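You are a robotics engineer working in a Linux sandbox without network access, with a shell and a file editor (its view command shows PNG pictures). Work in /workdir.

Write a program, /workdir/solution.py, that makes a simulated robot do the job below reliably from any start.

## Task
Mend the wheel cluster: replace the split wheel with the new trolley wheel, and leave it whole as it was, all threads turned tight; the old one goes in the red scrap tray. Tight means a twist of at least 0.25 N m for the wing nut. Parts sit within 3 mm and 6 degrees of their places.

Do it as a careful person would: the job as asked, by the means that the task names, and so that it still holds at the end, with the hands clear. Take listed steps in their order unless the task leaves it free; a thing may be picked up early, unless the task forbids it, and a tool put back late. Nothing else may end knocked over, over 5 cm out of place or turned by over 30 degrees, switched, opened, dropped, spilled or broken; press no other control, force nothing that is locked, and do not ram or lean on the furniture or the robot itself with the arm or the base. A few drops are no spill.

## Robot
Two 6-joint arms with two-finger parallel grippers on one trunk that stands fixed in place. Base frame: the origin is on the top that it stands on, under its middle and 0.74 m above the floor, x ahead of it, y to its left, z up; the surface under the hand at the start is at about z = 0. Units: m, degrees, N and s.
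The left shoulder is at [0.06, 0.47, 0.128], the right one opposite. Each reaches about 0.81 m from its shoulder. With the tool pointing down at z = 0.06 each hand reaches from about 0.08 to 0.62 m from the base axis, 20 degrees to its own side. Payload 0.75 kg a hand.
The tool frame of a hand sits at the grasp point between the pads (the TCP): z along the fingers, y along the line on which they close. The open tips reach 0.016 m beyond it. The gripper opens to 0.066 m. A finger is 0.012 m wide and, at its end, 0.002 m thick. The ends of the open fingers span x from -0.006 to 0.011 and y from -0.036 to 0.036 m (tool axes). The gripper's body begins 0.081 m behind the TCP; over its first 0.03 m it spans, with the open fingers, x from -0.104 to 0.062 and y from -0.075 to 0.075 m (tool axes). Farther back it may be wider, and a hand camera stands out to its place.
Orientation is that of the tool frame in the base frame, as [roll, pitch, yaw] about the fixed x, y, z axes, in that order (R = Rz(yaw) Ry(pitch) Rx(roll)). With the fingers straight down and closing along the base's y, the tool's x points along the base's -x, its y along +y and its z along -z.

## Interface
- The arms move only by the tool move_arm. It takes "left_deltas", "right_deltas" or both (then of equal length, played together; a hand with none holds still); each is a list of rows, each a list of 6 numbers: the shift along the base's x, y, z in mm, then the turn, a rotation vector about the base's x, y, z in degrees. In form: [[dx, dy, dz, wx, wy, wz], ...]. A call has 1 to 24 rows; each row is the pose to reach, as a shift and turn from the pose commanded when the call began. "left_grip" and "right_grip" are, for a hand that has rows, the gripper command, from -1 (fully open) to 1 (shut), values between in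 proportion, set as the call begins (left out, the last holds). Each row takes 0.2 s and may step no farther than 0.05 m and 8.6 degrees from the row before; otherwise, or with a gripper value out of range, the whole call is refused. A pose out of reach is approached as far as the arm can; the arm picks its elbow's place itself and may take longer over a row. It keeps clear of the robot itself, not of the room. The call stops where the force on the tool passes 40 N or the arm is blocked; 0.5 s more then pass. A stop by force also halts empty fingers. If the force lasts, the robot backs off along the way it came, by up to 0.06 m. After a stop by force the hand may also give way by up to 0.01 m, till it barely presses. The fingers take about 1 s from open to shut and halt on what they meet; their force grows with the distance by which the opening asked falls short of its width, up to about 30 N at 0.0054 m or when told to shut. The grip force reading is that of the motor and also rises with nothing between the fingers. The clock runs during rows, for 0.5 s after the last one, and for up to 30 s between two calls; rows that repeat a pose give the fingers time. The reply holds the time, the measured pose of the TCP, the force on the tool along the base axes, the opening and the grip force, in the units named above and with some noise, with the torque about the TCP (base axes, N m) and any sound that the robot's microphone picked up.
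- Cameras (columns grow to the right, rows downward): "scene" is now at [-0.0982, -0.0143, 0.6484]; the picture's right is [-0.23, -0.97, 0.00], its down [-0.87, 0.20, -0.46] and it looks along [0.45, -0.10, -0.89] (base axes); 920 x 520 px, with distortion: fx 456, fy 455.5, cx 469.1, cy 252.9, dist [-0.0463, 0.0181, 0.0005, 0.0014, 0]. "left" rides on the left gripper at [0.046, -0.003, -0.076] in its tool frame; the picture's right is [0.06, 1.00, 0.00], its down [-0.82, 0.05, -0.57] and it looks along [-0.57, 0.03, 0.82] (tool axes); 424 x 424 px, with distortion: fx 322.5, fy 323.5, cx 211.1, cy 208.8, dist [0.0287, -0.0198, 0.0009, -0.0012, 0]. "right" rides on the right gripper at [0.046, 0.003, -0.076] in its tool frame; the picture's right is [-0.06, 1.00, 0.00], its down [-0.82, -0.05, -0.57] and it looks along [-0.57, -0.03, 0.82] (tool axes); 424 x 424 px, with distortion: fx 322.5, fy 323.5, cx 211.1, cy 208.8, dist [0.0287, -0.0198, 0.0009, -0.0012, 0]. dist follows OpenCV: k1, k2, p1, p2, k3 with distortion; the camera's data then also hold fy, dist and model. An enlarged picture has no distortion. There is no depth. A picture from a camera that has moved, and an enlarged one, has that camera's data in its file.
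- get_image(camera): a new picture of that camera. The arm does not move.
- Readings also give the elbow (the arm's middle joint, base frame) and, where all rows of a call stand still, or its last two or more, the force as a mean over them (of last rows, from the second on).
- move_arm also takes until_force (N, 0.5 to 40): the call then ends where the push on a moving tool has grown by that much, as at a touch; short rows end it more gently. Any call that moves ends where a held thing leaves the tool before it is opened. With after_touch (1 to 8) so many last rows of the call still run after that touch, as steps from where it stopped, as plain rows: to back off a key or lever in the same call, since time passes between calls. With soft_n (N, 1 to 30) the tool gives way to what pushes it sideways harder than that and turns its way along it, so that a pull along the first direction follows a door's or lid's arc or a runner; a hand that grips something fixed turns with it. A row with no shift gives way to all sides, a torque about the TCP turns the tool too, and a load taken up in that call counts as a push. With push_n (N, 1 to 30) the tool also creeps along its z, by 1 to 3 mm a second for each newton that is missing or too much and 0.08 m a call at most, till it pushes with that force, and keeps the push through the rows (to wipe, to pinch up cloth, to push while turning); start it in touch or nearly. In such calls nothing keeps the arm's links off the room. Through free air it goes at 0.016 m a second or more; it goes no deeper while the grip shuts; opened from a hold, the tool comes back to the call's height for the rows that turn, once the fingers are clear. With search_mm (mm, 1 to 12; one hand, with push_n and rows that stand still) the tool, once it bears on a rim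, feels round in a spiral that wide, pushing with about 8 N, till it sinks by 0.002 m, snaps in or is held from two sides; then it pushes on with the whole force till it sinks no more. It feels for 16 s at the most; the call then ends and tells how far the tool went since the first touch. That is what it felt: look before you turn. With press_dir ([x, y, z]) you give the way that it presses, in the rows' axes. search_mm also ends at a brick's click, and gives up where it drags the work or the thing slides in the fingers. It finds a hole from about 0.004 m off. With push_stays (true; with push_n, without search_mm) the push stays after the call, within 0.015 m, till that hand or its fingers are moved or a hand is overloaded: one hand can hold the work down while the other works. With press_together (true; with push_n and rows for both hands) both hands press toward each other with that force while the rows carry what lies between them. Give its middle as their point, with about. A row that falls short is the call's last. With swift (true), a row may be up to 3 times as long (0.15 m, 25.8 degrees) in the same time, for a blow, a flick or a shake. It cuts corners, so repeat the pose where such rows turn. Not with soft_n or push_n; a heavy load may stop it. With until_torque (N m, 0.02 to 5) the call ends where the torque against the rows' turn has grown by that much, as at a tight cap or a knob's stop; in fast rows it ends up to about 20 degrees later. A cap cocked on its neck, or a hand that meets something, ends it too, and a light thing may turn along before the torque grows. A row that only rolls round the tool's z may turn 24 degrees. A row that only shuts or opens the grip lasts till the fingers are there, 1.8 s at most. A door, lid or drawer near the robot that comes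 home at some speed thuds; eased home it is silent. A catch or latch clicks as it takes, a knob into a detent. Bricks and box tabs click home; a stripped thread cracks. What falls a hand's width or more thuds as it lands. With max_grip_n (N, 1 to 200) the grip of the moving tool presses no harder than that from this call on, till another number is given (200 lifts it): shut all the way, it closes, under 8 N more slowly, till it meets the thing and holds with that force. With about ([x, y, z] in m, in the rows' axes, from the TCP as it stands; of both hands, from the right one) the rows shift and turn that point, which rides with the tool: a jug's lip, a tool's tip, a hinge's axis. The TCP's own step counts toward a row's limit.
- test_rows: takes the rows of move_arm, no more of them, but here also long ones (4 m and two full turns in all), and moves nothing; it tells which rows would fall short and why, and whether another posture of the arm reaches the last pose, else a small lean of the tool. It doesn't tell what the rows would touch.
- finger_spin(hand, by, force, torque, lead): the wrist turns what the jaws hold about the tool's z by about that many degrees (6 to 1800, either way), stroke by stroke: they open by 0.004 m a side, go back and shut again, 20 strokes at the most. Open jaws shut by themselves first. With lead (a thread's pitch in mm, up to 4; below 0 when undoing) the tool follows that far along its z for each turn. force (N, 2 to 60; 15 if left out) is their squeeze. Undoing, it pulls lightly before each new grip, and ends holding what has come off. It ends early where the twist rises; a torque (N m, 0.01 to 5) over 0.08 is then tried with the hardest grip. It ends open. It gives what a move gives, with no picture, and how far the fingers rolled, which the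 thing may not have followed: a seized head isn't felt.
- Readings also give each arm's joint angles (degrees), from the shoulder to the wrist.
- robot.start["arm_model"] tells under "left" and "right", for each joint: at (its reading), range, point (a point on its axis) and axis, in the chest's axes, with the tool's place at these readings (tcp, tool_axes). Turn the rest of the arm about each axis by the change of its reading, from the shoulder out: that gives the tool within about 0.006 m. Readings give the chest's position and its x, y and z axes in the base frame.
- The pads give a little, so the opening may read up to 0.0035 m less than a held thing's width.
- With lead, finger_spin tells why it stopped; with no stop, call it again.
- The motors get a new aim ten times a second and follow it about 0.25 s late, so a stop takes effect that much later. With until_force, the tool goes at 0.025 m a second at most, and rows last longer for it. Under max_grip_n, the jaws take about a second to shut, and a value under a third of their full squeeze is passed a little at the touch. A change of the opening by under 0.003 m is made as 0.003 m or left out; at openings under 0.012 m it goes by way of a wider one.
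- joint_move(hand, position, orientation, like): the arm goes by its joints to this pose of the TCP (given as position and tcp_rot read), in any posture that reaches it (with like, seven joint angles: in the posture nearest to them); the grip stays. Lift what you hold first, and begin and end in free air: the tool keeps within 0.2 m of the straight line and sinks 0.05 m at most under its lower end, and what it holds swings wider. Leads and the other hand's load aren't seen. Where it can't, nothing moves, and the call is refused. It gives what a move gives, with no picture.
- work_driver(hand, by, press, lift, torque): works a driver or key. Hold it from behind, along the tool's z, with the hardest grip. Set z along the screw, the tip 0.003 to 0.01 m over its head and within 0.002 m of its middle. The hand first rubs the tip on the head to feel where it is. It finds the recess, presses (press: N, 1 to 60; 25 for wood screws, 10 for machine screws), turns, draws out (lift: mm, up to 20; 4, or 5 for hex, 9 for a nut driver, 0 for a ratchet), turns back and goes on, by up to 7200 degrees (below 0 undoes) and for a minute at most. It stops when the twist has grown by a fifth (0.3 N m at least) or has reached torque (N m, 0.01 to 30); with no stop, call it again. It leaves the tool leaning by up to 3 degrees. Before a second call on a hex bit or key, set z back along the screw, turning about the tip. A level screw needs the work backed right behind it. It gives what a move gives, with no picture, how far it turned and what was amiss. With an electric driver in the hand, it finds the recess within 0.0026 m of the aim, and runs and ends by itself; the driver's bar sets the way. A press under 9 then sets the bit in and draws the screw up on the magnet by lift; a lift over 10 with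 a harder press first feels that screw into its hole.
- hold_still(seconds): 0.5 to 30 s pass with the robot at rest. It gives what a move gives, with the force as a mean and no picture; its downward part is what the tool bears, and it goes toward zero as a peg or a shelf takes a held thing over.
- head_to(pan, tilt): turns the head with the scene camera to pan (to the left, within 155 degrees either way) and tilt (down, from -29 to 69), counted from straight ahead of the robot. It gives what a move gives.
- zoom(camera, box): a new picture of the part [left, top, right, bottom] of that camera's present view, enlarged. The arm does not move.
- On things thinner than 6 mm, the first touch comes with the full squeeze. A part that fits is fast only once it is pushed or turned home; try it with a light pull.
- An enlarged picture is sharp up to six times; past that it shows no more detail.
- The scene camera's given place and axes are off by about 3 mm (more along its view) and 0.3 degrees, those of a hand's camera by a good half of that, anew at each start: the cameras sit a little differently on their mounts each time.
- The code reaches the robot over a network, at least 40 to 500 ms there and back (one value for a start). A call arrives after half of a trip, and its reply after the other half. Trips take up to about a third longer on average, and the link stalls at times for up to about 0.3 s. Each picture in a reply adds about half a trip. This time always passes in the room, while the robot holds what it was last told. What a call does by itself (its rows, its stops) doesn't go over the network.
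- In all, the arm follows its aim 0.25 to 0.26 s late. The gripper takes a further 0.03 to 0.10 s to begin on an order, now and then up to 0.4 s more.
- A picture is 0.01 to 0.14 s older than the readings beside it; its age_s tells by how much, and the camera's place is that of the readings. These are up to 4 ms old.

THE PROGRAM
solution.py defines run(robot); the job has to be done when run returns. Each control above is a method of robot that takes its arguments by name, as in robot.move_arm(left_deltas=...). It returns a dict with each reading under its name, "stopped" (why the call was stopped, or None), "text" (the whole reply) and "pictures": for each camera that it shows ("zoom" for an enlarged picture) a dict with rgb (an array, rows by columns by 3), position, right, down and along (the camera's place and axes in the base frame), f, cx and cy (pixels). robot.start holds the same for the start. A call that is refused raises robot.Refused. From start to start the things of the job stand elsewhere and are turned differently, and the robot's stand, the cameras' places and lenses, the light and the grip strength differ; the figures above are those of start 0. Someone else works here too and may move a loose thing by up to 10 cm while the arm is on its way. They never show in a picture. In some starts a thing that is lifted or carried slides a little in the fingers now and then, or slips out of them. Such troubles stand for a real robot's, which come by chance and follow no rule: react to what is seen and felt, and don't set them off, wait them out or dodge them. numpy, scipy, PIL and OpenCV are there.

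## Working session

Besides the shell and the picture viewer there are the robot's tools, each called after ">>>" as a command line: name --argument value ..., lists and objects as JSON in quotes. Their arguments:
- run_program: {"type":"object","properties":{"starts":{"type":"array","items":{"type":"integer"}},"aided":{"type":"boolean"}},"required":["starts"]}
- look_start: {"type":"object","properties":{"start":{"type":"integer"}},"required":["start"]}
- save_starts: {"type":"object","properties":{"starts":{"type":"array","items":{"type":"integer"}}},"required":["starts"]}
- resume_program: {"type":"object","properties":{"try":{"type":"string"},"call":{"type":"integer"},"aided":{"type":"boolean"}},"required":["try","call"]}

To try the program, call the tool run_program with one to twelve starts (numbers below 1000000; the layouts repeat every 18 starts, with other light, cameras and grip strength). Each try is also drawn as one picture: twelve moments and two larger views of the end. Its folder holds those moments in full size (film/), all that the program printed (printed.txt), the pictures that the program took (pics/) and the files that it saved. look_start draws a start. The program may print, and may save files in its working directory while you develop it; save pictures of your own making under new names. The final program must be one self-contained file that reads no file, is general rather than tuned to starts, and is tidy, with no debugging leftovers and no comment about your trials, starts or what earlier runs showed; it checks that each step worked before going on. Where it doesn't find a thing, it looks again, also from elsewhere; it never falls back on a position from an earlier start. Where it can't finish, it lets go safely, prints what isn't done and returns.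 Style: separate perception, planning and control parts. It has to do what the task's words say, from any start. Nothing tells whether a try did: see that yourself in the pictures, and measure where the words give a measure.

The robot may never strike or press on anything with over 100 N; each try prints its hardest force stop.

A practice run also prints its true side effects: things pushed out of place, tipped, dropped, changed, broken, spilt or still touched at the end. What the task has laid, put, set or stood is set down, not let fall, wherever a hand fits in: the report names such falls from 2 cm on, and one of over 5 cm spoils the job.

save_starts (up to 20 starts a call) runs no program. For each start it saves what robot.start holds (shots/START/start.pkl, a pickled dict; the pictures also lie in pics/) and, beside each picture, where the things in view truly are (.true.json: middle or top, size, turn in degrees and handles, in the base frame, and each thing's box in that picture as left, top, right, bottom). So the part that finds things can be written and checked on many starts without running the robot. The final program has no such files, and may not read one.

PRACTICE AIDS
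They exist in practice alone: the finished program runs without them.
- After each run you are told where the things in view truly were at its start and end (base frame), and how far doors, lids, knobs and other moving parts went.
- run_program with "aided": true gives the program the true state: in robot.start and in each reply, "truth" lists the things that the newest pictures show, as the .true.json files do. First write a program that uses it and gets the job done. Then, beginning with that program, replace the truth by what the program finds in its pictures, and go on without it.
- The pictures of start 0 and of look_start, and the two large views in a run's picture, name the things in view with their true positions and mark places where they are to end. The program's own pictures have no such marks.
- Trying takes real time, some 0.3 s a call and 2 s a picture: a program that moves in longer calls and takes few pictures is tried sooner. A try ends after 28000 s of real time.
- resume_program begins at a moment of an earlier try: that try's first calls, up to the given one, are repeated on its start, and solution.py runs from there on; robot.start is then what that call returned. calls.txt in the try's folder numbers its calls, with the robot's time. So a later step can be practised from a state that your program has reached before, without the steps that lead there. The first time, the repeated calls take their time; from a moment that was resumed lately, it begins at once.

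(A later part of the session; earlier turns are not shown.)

>>> run_program --starts '[3018,3019,3020,3021,3022,3023,40017,40021,40029,512345,777001,903210]'

```text
start 3018: the program ran to its end; ended at 1546 s after 797 calls; force stops 0; side effects: none; picture: runs/041_start3018/film.png
truly, at the start (base frame, m): trolley wheel middle [0.27, 0.013, 0.047], turned -90.0 degrees; trolley wheel middle [0.27, 0.117, 0.047], turned -90.0 degrees; trolley wheel middle [0.29, -0.136, 0.014], turned 135.0 degrees; star plate middle [0.225, 0.065, 0.073], turned -90.0 degrees; wing nut middle [0.27, 0.013, 0.075], turned -90.0 degrees; wing nut middle [0.27, 0.117, 0.075], turned -90.0 degrees; wing nut middle [0.18, 0.065, 0.075], turned -90.0 degrees; split wheel middle [0.18, 0.065, 0.047], turned -90.0 degrees; red scrap tray top [0.222, -0.267, 0.004], turned -91.0 degrees; wheel cluster leaflet middle [0.526, 0.094, 0.133], turned -101.0 degrees; scrap tray middle [0.222, -0.267, 0.015], turned -91.0 degrees
truly, at the end (base frame, m): trolley wheel middle [0.27, 0.013, 0.047], turned -90.0 degrees; trolley wheel middle [0.27, 0.117, 0.047], turned -90.0 degrees; trolley wheel middle [0.18, 0.065, 0.047], turned 165.0 degrees; star plate middle [0.226, 0.065, 0.072], turned -90.0 degrees; wing nut middle [0.27, 0.013, 0.075], turned -102.0 degrees; wing nut middle [0.27, 0.117, 0.075], turned -100.0 degrees; wing nut middle [0.18, 0.065, 0.075], turned -103.0 degrees; split wheel middle [0.222, -0.266, 0.018], turned -119.0 degrees; red scrap tray top [0.223, -0.266, 0.004], turned -91.0 degrees; scrap tray middle [0.223, -0.266, 0.015], turned -91.0 degrees
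Done: find the parts.
Done: take off wing nut 1.
Done: take off wing nut 2.
Done: take off wing nut 3.
Done: take off the star plate.
Done: put the split wheel in the scrap tray.
Done: fit the new wheel.
Done: put the star plate back.
Done: tighten wing nut 1.
Done: tighten wing nut 2.
Done: tighten wing nut 3.

start 3019: the program ran to its end; ended at 1489 s after 756 calls; force stops 0; side effects: none; picture: runs/041_start3019/film.png
truly, at the start (base frame, m): trolley wheel middle [0.27, 0.013, 0.047], turned -90.0 degrees; trolley wheel middle [0.27, 0.117, 0.047], turned -90.0 degrees; trolley wheel middle [0.259, -0.093, 0.014], turned -40.0 degrees; star plate middle [0.225, 0.065, 0.073], turned -90.0 degrees; wing nut middle [0.27, 0.013, 0.075], turned -90.0 degrees; wing nut middle [0.27, 0.117, 0.075], turned -90.0 degrees; wing nut middle [0.18, 0.065, 0.075], turned -90.0 degrees; split wheel middle [0.18, 0.065, 0.047], turned -90.0 degrees; red scrap tray top [0.272, -0.3, 0.004], turned -96.0 degrees; wheel cluster leaflet middle [0.499, 0.005, 0.133], turned -93.0 degrees; scrap tray middle [0.272, -0.3, 0.015], turned -96.0 degrees
truly, at the end (base frame, m): trolley wheel middle [0.27, 0.013, 0.047], turned -90.0 degrees; trolley wheel middle [0.27, 0.117, 0.047], turned -90.0 degrees; trolley wheel middle [0.18, 0.065, 0.047], turned -26.0 degrees; star plate middle [0.225, 0.066, 0.072], turned -90.0 degrees; wing nut middle [0.27, 0.013, 0.075], turned -38.0 degrees; wing nut middle [0.27, 0.117, 0.075], turned -103.0 degrees; wing nut middle [0.18, 0.065, 0.075], turned -101.0 degrees; split wheel middle [0.271, -0.303, 0.018], turned -135.0 degrees; red scrap tray top [0.272, -0.3, 0.004], turned -96.0 degrees;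 scrap tray middle [0.272, -0.3, 0.015], turned -96.0 degrees
Done: find the parts.
Done: take off wing nut 1.
Done: take off wing nut 2.
Done: take off wing nut 3.
Done: take off the star plate.
Done: put the split wheel in the scrap tray.
Done: fit the new wheel.
Done: put the star plate back.
Done: tighten wing nut 1.
Done: tighten wing nut 2.
Done: tighten wing nut 3.

start 3020: the program ran to its end; ended at 1562 s after 783 calls; force stops 0; side effects: none; picture: runs/041_start3020/film.png
truly, at the start (base frame, m): trolley wheel middle [0.27, 0.013, 0.047], turned -90.0 degrees; trolley wheel middle [0.27, 0.117, 0.047], turned -90.0 degrees; trolley wheel middle [0.236, -0.088, 0.014], turned 131.0 degrees; star plate middle [0.225, 0.065, 0.073], turned -90.0 degrees; wing nut middle [0.27, 0.013, 0.075], turned -90.0 degrees; wing nut middle [0.27, 0.117, 0.075], turned -90.0 degrees; wing nut middle [0.18, 0.065, 0.075], turned -90.0 degrees; split wheel middle [0.18, 0.065, 0.047], turned -90.0 degrees; red scrap tray top [0.084, -0.197, 0.004], turned 47.0 degrees; wheel cluster leaflet middle [0.518, 0.09, 0.133], turned -75.0 degrees; scrap tray middle [0.084, -0.197, 0.015], turned 47.0 degrees
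truly, at the end (base frame, m): trolley wheel middle [0.27, 0.013, 0.047], turned -90.0 degrees; trolley wheel middle [0.27, 0.117, 0.047], turned -90.0 degrees; trolley wheel middle [0.18, 0.065, 0.047], turned 133.0 degrees; star plate middle [0.226, 0.065, 0.072], turned -90.0 degrees; wing nut middle [0.27, 0.013, 0.075], turned 96.0 degrees; wing nut middle [0.27, 0.117, 0.075], turned -105.0 degrees; wing nut middle [0.18, 0.065, 0.075], turned -103.0 degrees; split wheel middle [0.084, -0.196, 0.018], turned -75.0 degrees; red scrap tray top [0.084, -0.196, 0.004], turned 47.0 degrees; scrap tray middle [0.084, -0.196, 0.015], turned 47.0 degrees
Done: find the parts.
Done: take off wing nut 1.
Done: take off wing nut 2.
Done: take off wing nut 3.
Done: take off the star plate.
Done: put the split wheel in the scrap tray.
Done: fit the new wheel.
Done: put the star plate back.
Done: tighten wing nut 1.
  wing nut 2: it is not where it was
Done: tighten wing nut 2.
Done: tighten wing nut 3.

start 3021: the program ran to its end; ended at 1613 s after 790 calls; force stops 0; side effects: none; picture: runs/041_start3021/film.png
truly, at the start (base frame, m): trolley wheel middle [0.13, -0.013, 0.047], turned 90.0 degrees; trolley wheel middle [0.13, -0.117, 0.047], turned 90.0 degrees; trolley wheel middle [0.336, 0.055, 0.014], turned -160.0 degrees; star plate middle [0.175, -0.065, 0.073], turned 90.0 degrees; wing nut middle [0.13, -0.013, 0.075], turned 90.0 degrees; wing nut middle [0.13, -0.117, 0.075], turned 90.0 degrees; wing nut middle [0.22, -0.065, 0.075], turned 90.0 degrees; split wheel middle [0.22, -0.065, 0.047], turned 90.0 degrees; red scrap tray top [0.184, 0.208, 0.004], turned 28.0 degrees; scrap tray middle [0.184, 0.208, 0.015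], turned 28.0 degrees
truly, at the end (base frame, m): trolley wheel middle [0.13, -0.013, 0.047], turned 90.0 degrees; trolley wheel middle [0.13, -0.117, 0.047], turned 90.0 degrees; trolley wheel middle [0.22, -0.065, 0.047], turned -173.0 degrees; star plate middle [0.175, -0.065, 0.072], turned 90.0 degrees; wing nut middle [0.13, -0.013, 0.075], turned 167.0 degrees; wing nut middle [0.13, -0.117, 0.075], turned -135.0 degrees; wing nut middle [0.22, -0.065, 0.075], turned -135.0 degrees; split wheel middle [0.184, 0.209, 0.018], turned 105.0 degrees; red scrap tray top [0.184, 0.207, 0.004], turned 28.0 degrees; scrap tray middle [0.184, 0.207, 0.015], turned 28.0 degrees
Done: find the parts.
Done: take off wing nut 1.
Done: take off wing nut 2.
Done: take off wing nut 3.
Done: take off the star plate.
Done: put the split wheel in the scrap tray.
  new wheel: it is not where it was
Done: fit the new wheel.
Done: put the star plate back.
Done: tighten wing nut 1.
Done: tighten wing nut 2.
Done: tighten wing nut 3.

start 3022: the program ran to its end; ended at 1667 s after 783 calls; force stops 0; side effects: none; picture: runs/041_start3022/film.png
truly, at the start (base frame, m): trolley wheel middle [0.27, 0.013, 0.047], turned -90.0 degrees; trolley wheel middle [0.27, 0.117, 0.047], turned -90.0 degrees; trolley wheel middle [0.112, 0.185, 0.014], turned 148.0 degrees; star plate middle [0.225, 0.065, 0.073], turned -90.0 degrees; wing nut middle [0.27, 0.013, 0.075], turned -90.0 degrees; wing nut middle [0.27, 0.117, 0.075], turned -90.0 degrees; wing nut middle [0.18, 0.065, 0.075], turned -90.0 degrees; split wheel middle [0.18, 0.065, 0.047], turned -90.0 degrees; red scrap tray top [0.129, -0.184, 0.004], turned -98.0 degrees; wheel cluster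 leaflet middle [0.505, 0.093, 0.133], turned -107.0 degrees; scrap tray middle [0.129, -0.184, 0.015], turned -98.0 degrees
truly, at the end (base frame, m): trolley wheel middle [0.27, 0.013, 0.047], turned -90.0 degrees; trolley wheel middle [0.27, 0.117, 0.047], turned -90.0 degrees; trolley wheel middle [0.18, 0.065, 0.047], turned 149.0 degrees; star plate middle [0.225, 0.066, 0.072], turned -90.0 degrees; wing nut middle [0.27, 0.013, 0.075], turned -41.0 degrees; wing nut middle [0.27, 0.117, 0.075], turned 45.0 degrees; wing nut middle [0.18, 0.065, 0.075], turned -119.0 degrees; split wheel middle [0.13, -0.184, 0.018], turned -90.0 degrees; red scrap tray top [0.129, -0.183, 0.004], turned -98.0 degrees; scrap tray middle [0.129, -0.183, 0.015], turned -98.0 degrees
Done: find the parts.
Done: take off wing nut 1.
Done: take off wing nut 2.
Done: take off wing nut 3.
Done: take off the star plate.
Done: put the split wheel in the scrap tray.
Done: fit the new wheel.
Done: put the star plate back.
Done: tighten wing nut 1.
Done: tighten wing nut 2.
Done: tighten wing nut 3.

start 3023: the program ran to its end; ended at 1495 s after 755 calls; force stops 0; side effects: none; picture: runs/041_start3023/film.png
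truly, at the start (base frame, m): trolley wheel middle [0.32, -0.037, 0.047], turned -90.0 degrees; trolley wheel middle [0.32, 0.067, 0.047], turned -90.0 degrees; trolley wheel middle [0.138, -0.109, 0.014], turned 126.0 degrees; star plate middle [0.275, 0.015, 0.073], turned -90.0 degrees; wing nut middle [0.32, -0.037, 0.075], turned -90.0 degrees; wing nut middle [0.32, 0.067, 0.075], turned -90.0 degrees; wing nut middle [0.23, 0.015, 0.075], turned -90.0 degrees; split wheel middle [0.23, 0.015, 0.047], turned -90.0 degrees; red scrap tray top [0.299, -0.332, 0.004], turned -85.0 degrees; scrap tray middle [0.299, -0.332, 0.015], turned -85.0 degrees; wheel cluster leaflet middle [0.574, 0.14, 0.133], turned -92.0 degrees
truly, at the end (base frame, m): trolley wheel middle [0.32, -0.037, 0.047], turned -90.0 degrees; trolley wheel middle [0.32, 0.067, 0.047], turned -90.0 degrees; trolley wheel middle [0.23, 0.015, 0.047], turned 111.0 degrees; star plate middle [0.275, 0.016, 0.072], turned -90.0 degrees; wing nut middle [0.32, -0.037, 0.075], turned 37.0 degrees; wing nut middle [0.32, 0.067, 0.075], turned 74.0 degrees; wing nut middle [0.23, 0.015, 0.075], turned -139.0 degrees; split wheel middle [0.299, -0.331, 0.018], turned -130.0 degrees; red scrap tray top [0.299, -0.332, 0.004], turned -85.0 degrees; scrap tray middle [0.299, -0.332, 0.015], turned -85.0 degrees; small parcel middle [0.305, 0.78, 0.027], turned -93.0 degrees; small parcel middle [0.155, 0.78, 0.016], turned 88.0 degrees
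Done: find the parts.
Done: take off wing nut 1.
Done: take off wing nut 2.
Done: take off wing nut 3.
Done: take off the star plate.
Done: put the split wheel in the scrap tray.
Done: fit the new wheel.
Done: put the star plate back.
Done: tighten wing nut 1.
Done: tighten wing nut 2.
Done: tighten wing nut 3.

start 40017: the program ran to its end; ended at 1396 s after 726 calls; force stops 0; side effects: none; picture: runs/041_start40017/film.png
truly, at the start (base frame, m): trolley wheel middle [0.27, 0.013, 0.047], turned -90.0 degrees; trolley wheel middle [0.27, 0.117, 0.047], turned -90.0 degrees; trolley wheel middle [0.153, -0.103, 0.014], turned 59.0 degrees; star plate middle [0.225, 0.065, 0.073], turned -90.0 degrees; wing nut middle [0.27, 0.013, 0.075], turned -90.0 degrees; wing nut middle [0.27, 0.117, 0.075], turned -90.0 degrees; wing nut middle [0.18, 0.065, 0.075], turned -90.0 degrees; split wheel middle [0.18, 0.065, 0.047], turned -90.0 degrees; red scrap tray top [0.314, -0.264, 0.004], turned -107.0 degrees; wheel cluster leaflet middle [0.461, 0.19, 0.133], turned -75.0 degrees; scrap tray middle [0.314, -0.264, 0.015], turned -107.0 degrees
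truly, at the end (base frame, m): trolley wheel middle [0.27, 0.013, 0.047], turned -90.0 degrees; trolley wheel middle [0.27, 0.117, 0.047], turned -90.0 degrees; trolley wheel middle [0.18, 0.065, 0.047], turned 74.0 degrees; star plate middle [0.225, 0.066, 0.072], turned -90.0 degrees; wing nut middle [0.27, 0.013, 0.075], turned -54.0 degrees; wing nut middle [0.27, 0.117, 0.075], turned -97.0 degrees; wing nut middle [0.18, 0.065, 0.075], turned -104.0 degrees; split wheel middle [0.314, -0.265, 0.018], turned -120.0 degrees; red scrap tray top [0.314, -0.264, 0.004], turned -107.0 degrees; scrap tray middle [0.314, -0.264, 0.015], turned -107.0 degrees; wheel cluster leaflet middle [0.461, 0.19, 0.133], turned -75.0 degrees
Done: find the parts.
Done: take off wing nut 1.
Done: take off wing nut 2.
Done: take off wing nut 3.
Done: take off the star plate.
Done: put the split wheel in the scrap tray.
Done: fit the new wheel.
Done: put the star plate back.
Done: tighten wing nut 1.
Done: tighten wing nut 2.
Done: tighten wing nut 3.

start 40021: the program ran to its end; ended at 1476 s after 758 calls; force stops 0; side effects: none; picture: runs/041_start40021/film.png
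truly, at the start (base frame, m): trolley wheel middle [0.27, 0.013, 0.047], turned -90.0 degrees; trolley wheel middle [0.27, 0.117, 0.047], turned -90.0 degrees; trolley wheel middle [0.151, -0.101, 0.014], turned -89.0 degrees; star plate middle [0.225, 0.065, 0.073], turned -90.0 degrees; wing nut middle [0.27, 0.013, 0.075], turned -90.0 degrees; wing nut middle [0.27, 0.117, 0.075], turned -90.0 degrees; wing nut middle [0.18, 0.065, 0.075], turned -90.0 degrees; split wheel middle [0.18, 0.065, 0.047], turned -90.0 degrees; red scrap tray top [0.184, -0.282, 0.004], turned -99.0 degrees; wheel cluster leaflet middle [0.499, -0.036, 0.133], turned -109.0 degrees; scrap tray middle [0.184, -0.282, 0.015], turned -99.0 degrees
truly, at the end (base frame, m): trolley wheel middle [0.27, 0.013, 0.047], turned -90.0 degrees; trolley wheel middle [0.27, 0.117, 0.047], turned -90.0 degrees; trolley wheel middle [0.18, 0.065, 0.047], turned -108.0 degrees; star plate middle [0.225, 0.064, 0.072], turned -90.0 degrees; wing nut middle [0.27, 0.013, 0.075], turned 64.0 degrees; wing nut middle [0.27, 0.117, 0.075], turned -102.0 degrees; wing nut middle [0.18, 0.065, 0.075], turned -104.0 degrees; split wheel middle [0.183, -0.283, 0.018], turned -105.0 degrees; red scrap tray top [0.184, -0.281, 0.004], turned -99.0 degrees; scrap tray middle [0.184, -0.281, 0.015], turned -99.0 degrees
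Done: find the parts.
Done: take off wing nut 1.
Done: take off wing nut 2.
Done: take off wing nut 3.
Done: take off the star plate.
Done: put the split wheel in the scrap tray.
  new wheel: it is not where it was
  new wheel: there is no clear way for the hand
Done: fit the new wheel.
Done: put the star plate back.
Done: tighten wing nut 1.
Done: tighten wing nut 2.
Done: tighten wing nut 3.

start 40029: the program ran to its end; ended at 1533 s after 779 calls; force stops 0; side effects: none; picture: runs/041_start40029/film.png
truly, at the start (base frame, m): trolley wheel middle [0.13, -0.013, 0.047], turned 90.0 degrees; trolley wheel middle [0.13, -0.117, 0.047], turned 90.0 degrees; trolley wheel middle [0.336, 0.055, 0.014], turned -160.0 degrees; star plate middle [0.175, -0.065, 0.073], turned 90.0 degrees; wing nut middle [0.13, -0.013, 0.075], turned 90.0 degrees; wing nut middle [0.13, -0.117, 0.075], turned 90.0 degrees; wing nut middle [0.22, -0.065, 0.075], turned 90.0 degrees; split wheel middle [0.22, -0.065, 0.047], turned 90.0 degrees; red scrap tray top [0.184, 0.208, 0.004], turned 28.0 degrees; scrap tray middle [0.184, 0.208, 0.015], turned 28.0 degrees
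truly, at the end (base frame, m): trolley wheel middle [0.13, -0.013, 0.047], turned 90.0 degrees; trolley wheel middle [0.13, -0.117, 0.047], turned 90.0 degrees; trolley wheel middle [0.22, -0.065, 0.047], turned -169.0 degrees; star plate middle [0.175, -0.064, 0.072], turned 90.0 degrees; wing nut middle [0.13, -0.013, 0.075], turned 167.0 degrees; wing nut middle [0.13, -0.117, 0.075], turned -132.0 degrees; wing nut middle [0.22, -0.065, 0.075], turned -137.0 degrees; split wheel middle [0.183, 0.211, 0.018], turned 105.0 degrees; red scrap tray top [0.185, 0.206, 0.004], turned 28.0 degrees; scrap tray middle [0.185, 0.206, 0.015], turned 28.0 degrees
Done: find the parts.
Done: take off wing nut 1.
Done: take off wing nut 2.
Done: take off wing nut 3.
Done: take off the star plate.
Done: put the split wheel in the scrap tray.
Done: fit the new wheel.
Done: put the star plate back.
Done: tighten wing nut 1.
Done: tighten wing nut 2.
Done: tighten wing nut 3.

start 512345: the program ran to its end; ended at 1505 s after 737 calls; force stops 0; side effects: none; picture: runs/041_start512345/film.png
truly, at the start (base frame, m): trolley wheel middle [0.32, -0.037, 0.047], turned -90.0 degrees; trolley wheel middle [0.32, 0.067, 0.047], turned -90.0 degrees; trolley wheel middle [0.113, -0.187, 0.014], turned 38.0 degrees; star plate middle [0.275, 0.015, 0.073], turned -90.0 degrees; wing nut middle [0.32, -0.037, 0.075], turned -90.0 degrees; wing nut middle [0.32, 0.067, 0.075], turned -90.0 degrees; wing nut middle [0.23, 0.015, 0.075], turned -90.0 degrees; split wheel middle [0.23, 0.015, 0.047], turned -90.0 degrees; red scrap tray top [0.321, -0.35, 0.004], turned -101.0 degrees; scrap tray middle [0.321, -0.35, 0.015], turned -101.0 degrees;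 wheel cluster leaflet middle [0.533, -0.009, 0.133], turned -101.0 degrees
truly, at the end (base frame, m): trolley wheel middle [0.32, -0.037, 0.047], turned -90.0 degrees; trolley wheel middle [0.32, 0.067, 0.047], turned -90.0 degrees; trolley wheel middle [0.231, 0.015, 0.047], turned 23.0 degrees; star plate middle [0.274, 0.016, 0.072], turned -90.0 degrees; wing nut middle [0.32, -0.037, 0.075], turned 20.0 degrees; wing nut middle [0.32, 0.067, 0.075], turned -88.0 degrees; wing nut middle [0.23, 0.015, 0.075], turned -132.0 degrees; split wheel middle [0.321, -0.35, 0.018], turned -129.0 degrees; red scrap tray top [0.321, -0.35, 0.004], turned -101.0 degrees; scrap tray middle [0.321, -0.35, 0.015], turned -101.0 degrees; small parcel middle [0.305, 0.78, 0.027], turned -93.0 degrees; small parcel middle [0.155, 0.78, 0.016], turned 88.0 degrees
Done: find the parts.
Done: take off wing nut 1.
Done: take off wing nut 2.
Done: take off wing nut 3.
Done: take off the star plate.
Done: put the split wheel in the scrap tray.
Done: fit the new wheel.
Done: put the star plate back.
Done: tighten wing nut 1.
Done: tighten wing nut 2.
Done: tighten wing nut 3.

start 777001: the program ran to its end; ended at 1626 s after 773 calls; force stops 0; side effects: none; picture: runs/041_start777001/film.png
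truly, at the start (base frame, m): trolley wheel middle [0.27, 0.013, 0.047], turned -90.0 degrees; trolley wheel middle [0.27, 0.117, 0.047], turned -90.0 degrees; trolley wheel middle [0.259, -0.093, 0.014], turned -40.0 degrees; star plate middle [0.225, 0.065, 0.073], turned -90.0 degrees; wing nut middle [0.27, 0.013, 0.075], turned -90.0 degrees; wing nut middle [0.27, 0.117, 0.075], turned -90.0 degrees; wing nut middle [0.18, 0.065, 0.075], turned -90.0 degrees; split wheel middle [0.18, 0.065, 0.047], turned -90.0 degrees; red scrap tray top [0.272, -0.301, 0.004], turned -96.0 degrees; wheel cluster leaflet middle [0.499, 0.005, 0.133], turned -93.0 degrees; scrap tray middle [0.272, -0.301, 0.015], turned -96.0 degrees
truly, at the end (base frame, m): trolley wheel middle [0.27, 0.013, 0.047], turned -90.0 degrees; trolley wheel middle [0.27, 0.117, 0.047], turned -90.0 degrees; trolley wheel middle [0.18, 0.065, 0.047], turned -22.0 degrees; star plate middle [0.226, 0.065, 0.072], turned -90.0 degrees; wing nut middle [0.27, 0.013, 0.075], turned -99.0 degrees; wing nut middle [0.27, 0.117, 0.075], turned 60.0 degrees; wing nut middle [0.18, 0.065, 0.075], turned -117.0 degrees; split wheel middle [0.27, -0.303, 0.018], turned -135.0 degrees; red scrap tray top [0.272, -0.3, 0.004], turned -96.0 degrees; scrap tray middle [0.272, -0.3, 0.015], turned -96.0 degrees
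Done: find the parts.
Done: take off wing nut 1.
Done: take off wing nut 2.
Done: take off wing nut 3.
Done: take off the star plate.
Done: put the split wheel in the scrap tray.
  new wheel: it is not where it was
Done: fit the new wheel.
Done: put the star plate back.
Done: tighten wing nut 1.
Done: tighten wing nut 2.
Done: tighten wing nut 3.

start 903210: the program ran to its end; ended at 1536 s after 786 calls; force stops 0; side effects: none; picture: runs/041_start903210/film.png
truly, at the start (base frame, m): trolley wheel middle [0.27, 0.013, 0.047], turned -90.0 degrees; trolley wheel middle [0.27, 0.117, 0.047], turned -90.0 degrees; trolley wheel middle [0.185, -0.141, 0.014], turned 123.0 degrees; star plate middle [0.225, 0.065, 0.073], turned -90.0 degrees; wing nut middle [0.27, 0.013, 0.075], turned -90.0 degrees; wing nut middle [0.27, 0.117, 0.075], turned -90.0 degrees; wing nut middle [0.18, 0.065, 0.075], turned -90.0 degrees; split wheel middle [0.18, 0.065, 0.047], turned -90.0 degrees; red scrap tray top [0.304, -0.303, 0.004], turned -90.0 degrees; wheel cluster leaflet middle [0.561, 0.029, 0.133], turned -89.0 degrees; scrap tray middle [0.304, -0.303, 0.015], turned -90.0 degrees
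truly, at the end (base frame, m): trolley wheel middle [0.27, 0.013, 0.047], turned -90.0 degrees; trolley wheel middle [0.27, 0.117, 0.047], turned -90.0 degrees; trolley wheel middle [0.18, 0.064, 0.047], turned 123.0 degrees; star plate middle [0.225, 0.066, 0.072], turned -90.0 degrees; wing nut middle [0.27, 0.013, 0.075], turned -55.0 degrees; wing nut middle [0.27, 0.117, 0.075], turned -88.0 degrees; wing nut middle [0.18, 0.065, 0.075], turned -114.0 degrees; split wheel middle [0.305, -0.304, 0.018], turned -135.0 degrees; red scrap tray top [0.305, -0.303, 0.004], turned -90.0 degrees; scrap tray middle [0.305, -0.303, 0.015], turned -90.0 degrees
Done: find the parts.
Done: take off wing nut 1.
Done: take off wing nut 2.
Done: take off wing nut 3.
Done: take off the star plate.
Done: put the split wheel in the scrap tray.
Done: fit the new wheel.
Done: put the star plate back.
Done: tighten wing nut 1.
Done: tighten wing nut 2.
Done: tighten wing nut 3.
```

```bash
cd /workdir; md5sum solution.py bak/solution_040.py; grep -H "^  \|Stopped\|not clear" runs/04[01]_*/printed.txt | cut -c6-130; ls runs/041_start3018/film | tail -4; python3 - <<'EOF'
import glob,cv2,numpy as np,re
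ims=[]
for d in sorted(glob.glob('/workdir/runs/04[01]_*/')):
    im=cv2.imread(d+'film.png')[400:590,960:1280].copy()
    cv2.putText(im,d.split('start')[1][:-1],(230,180),0,0.5,(255,255,255),1)
    ims.append(im)
cv2.imwrite('/workdir/view/ends24.png',np.vstack([np.hstack(ims[i:i+4]) for i in range(0,24,4)]))
EOF
```

```text
9e766c037fb8f030cecd9f2b71a0db57  solution.py
9e766c037fb8f030cecd9f2b71a0db57  bak/solution_040.py
040_start3007/printed.txt:  star plate: stopped in row 5 (left hand): the held thing left the tool; the commanded pose is now
040_start3008/printed.txt:  wing nut 2: it is not where it was
040_start3012/printed.txt:  star plate: it is not where it was
040_start3016/printed.txt:  new wheel: it is not where it was
041_start3020/printed.txt:  wing nut 2: it is not where it was
041_start3021/printed.txt:  new wheel: it is not where it was
041_start40021/printed.txt:  new wheel: it is not where it was
041_start40021/printed.txt:  new wheel: there is no clear way for the hand
041_start777001/printed.txt:  new wheel: it is not where it was
08_837s.png
09_1031s.png
10_1271s.png
11_1546s.png
```

View /workdir/view/ends24.png

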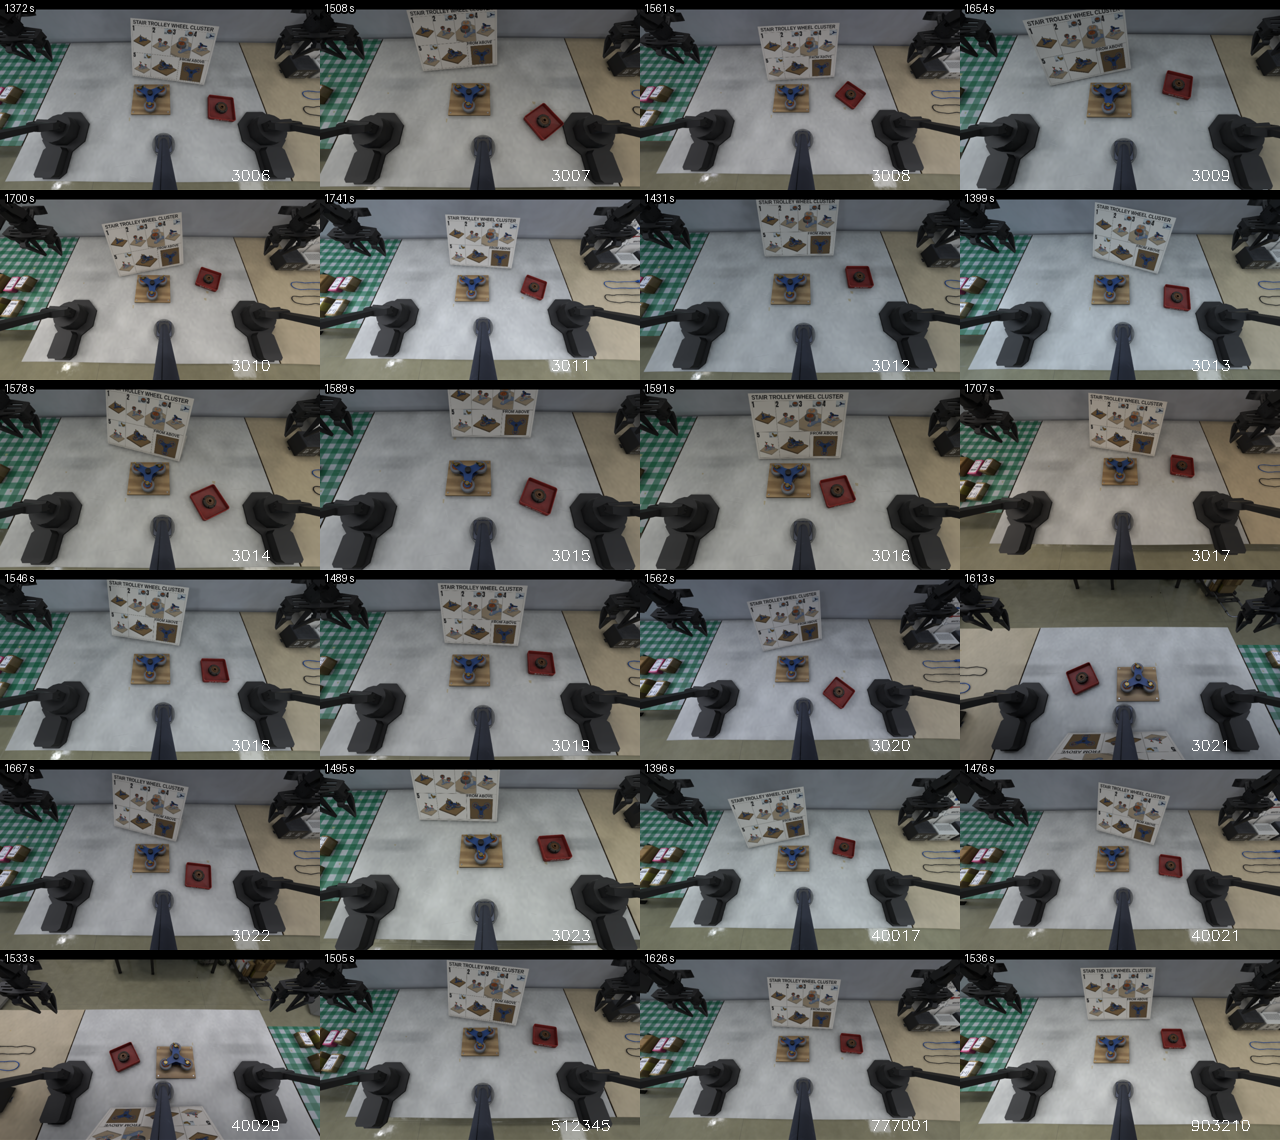

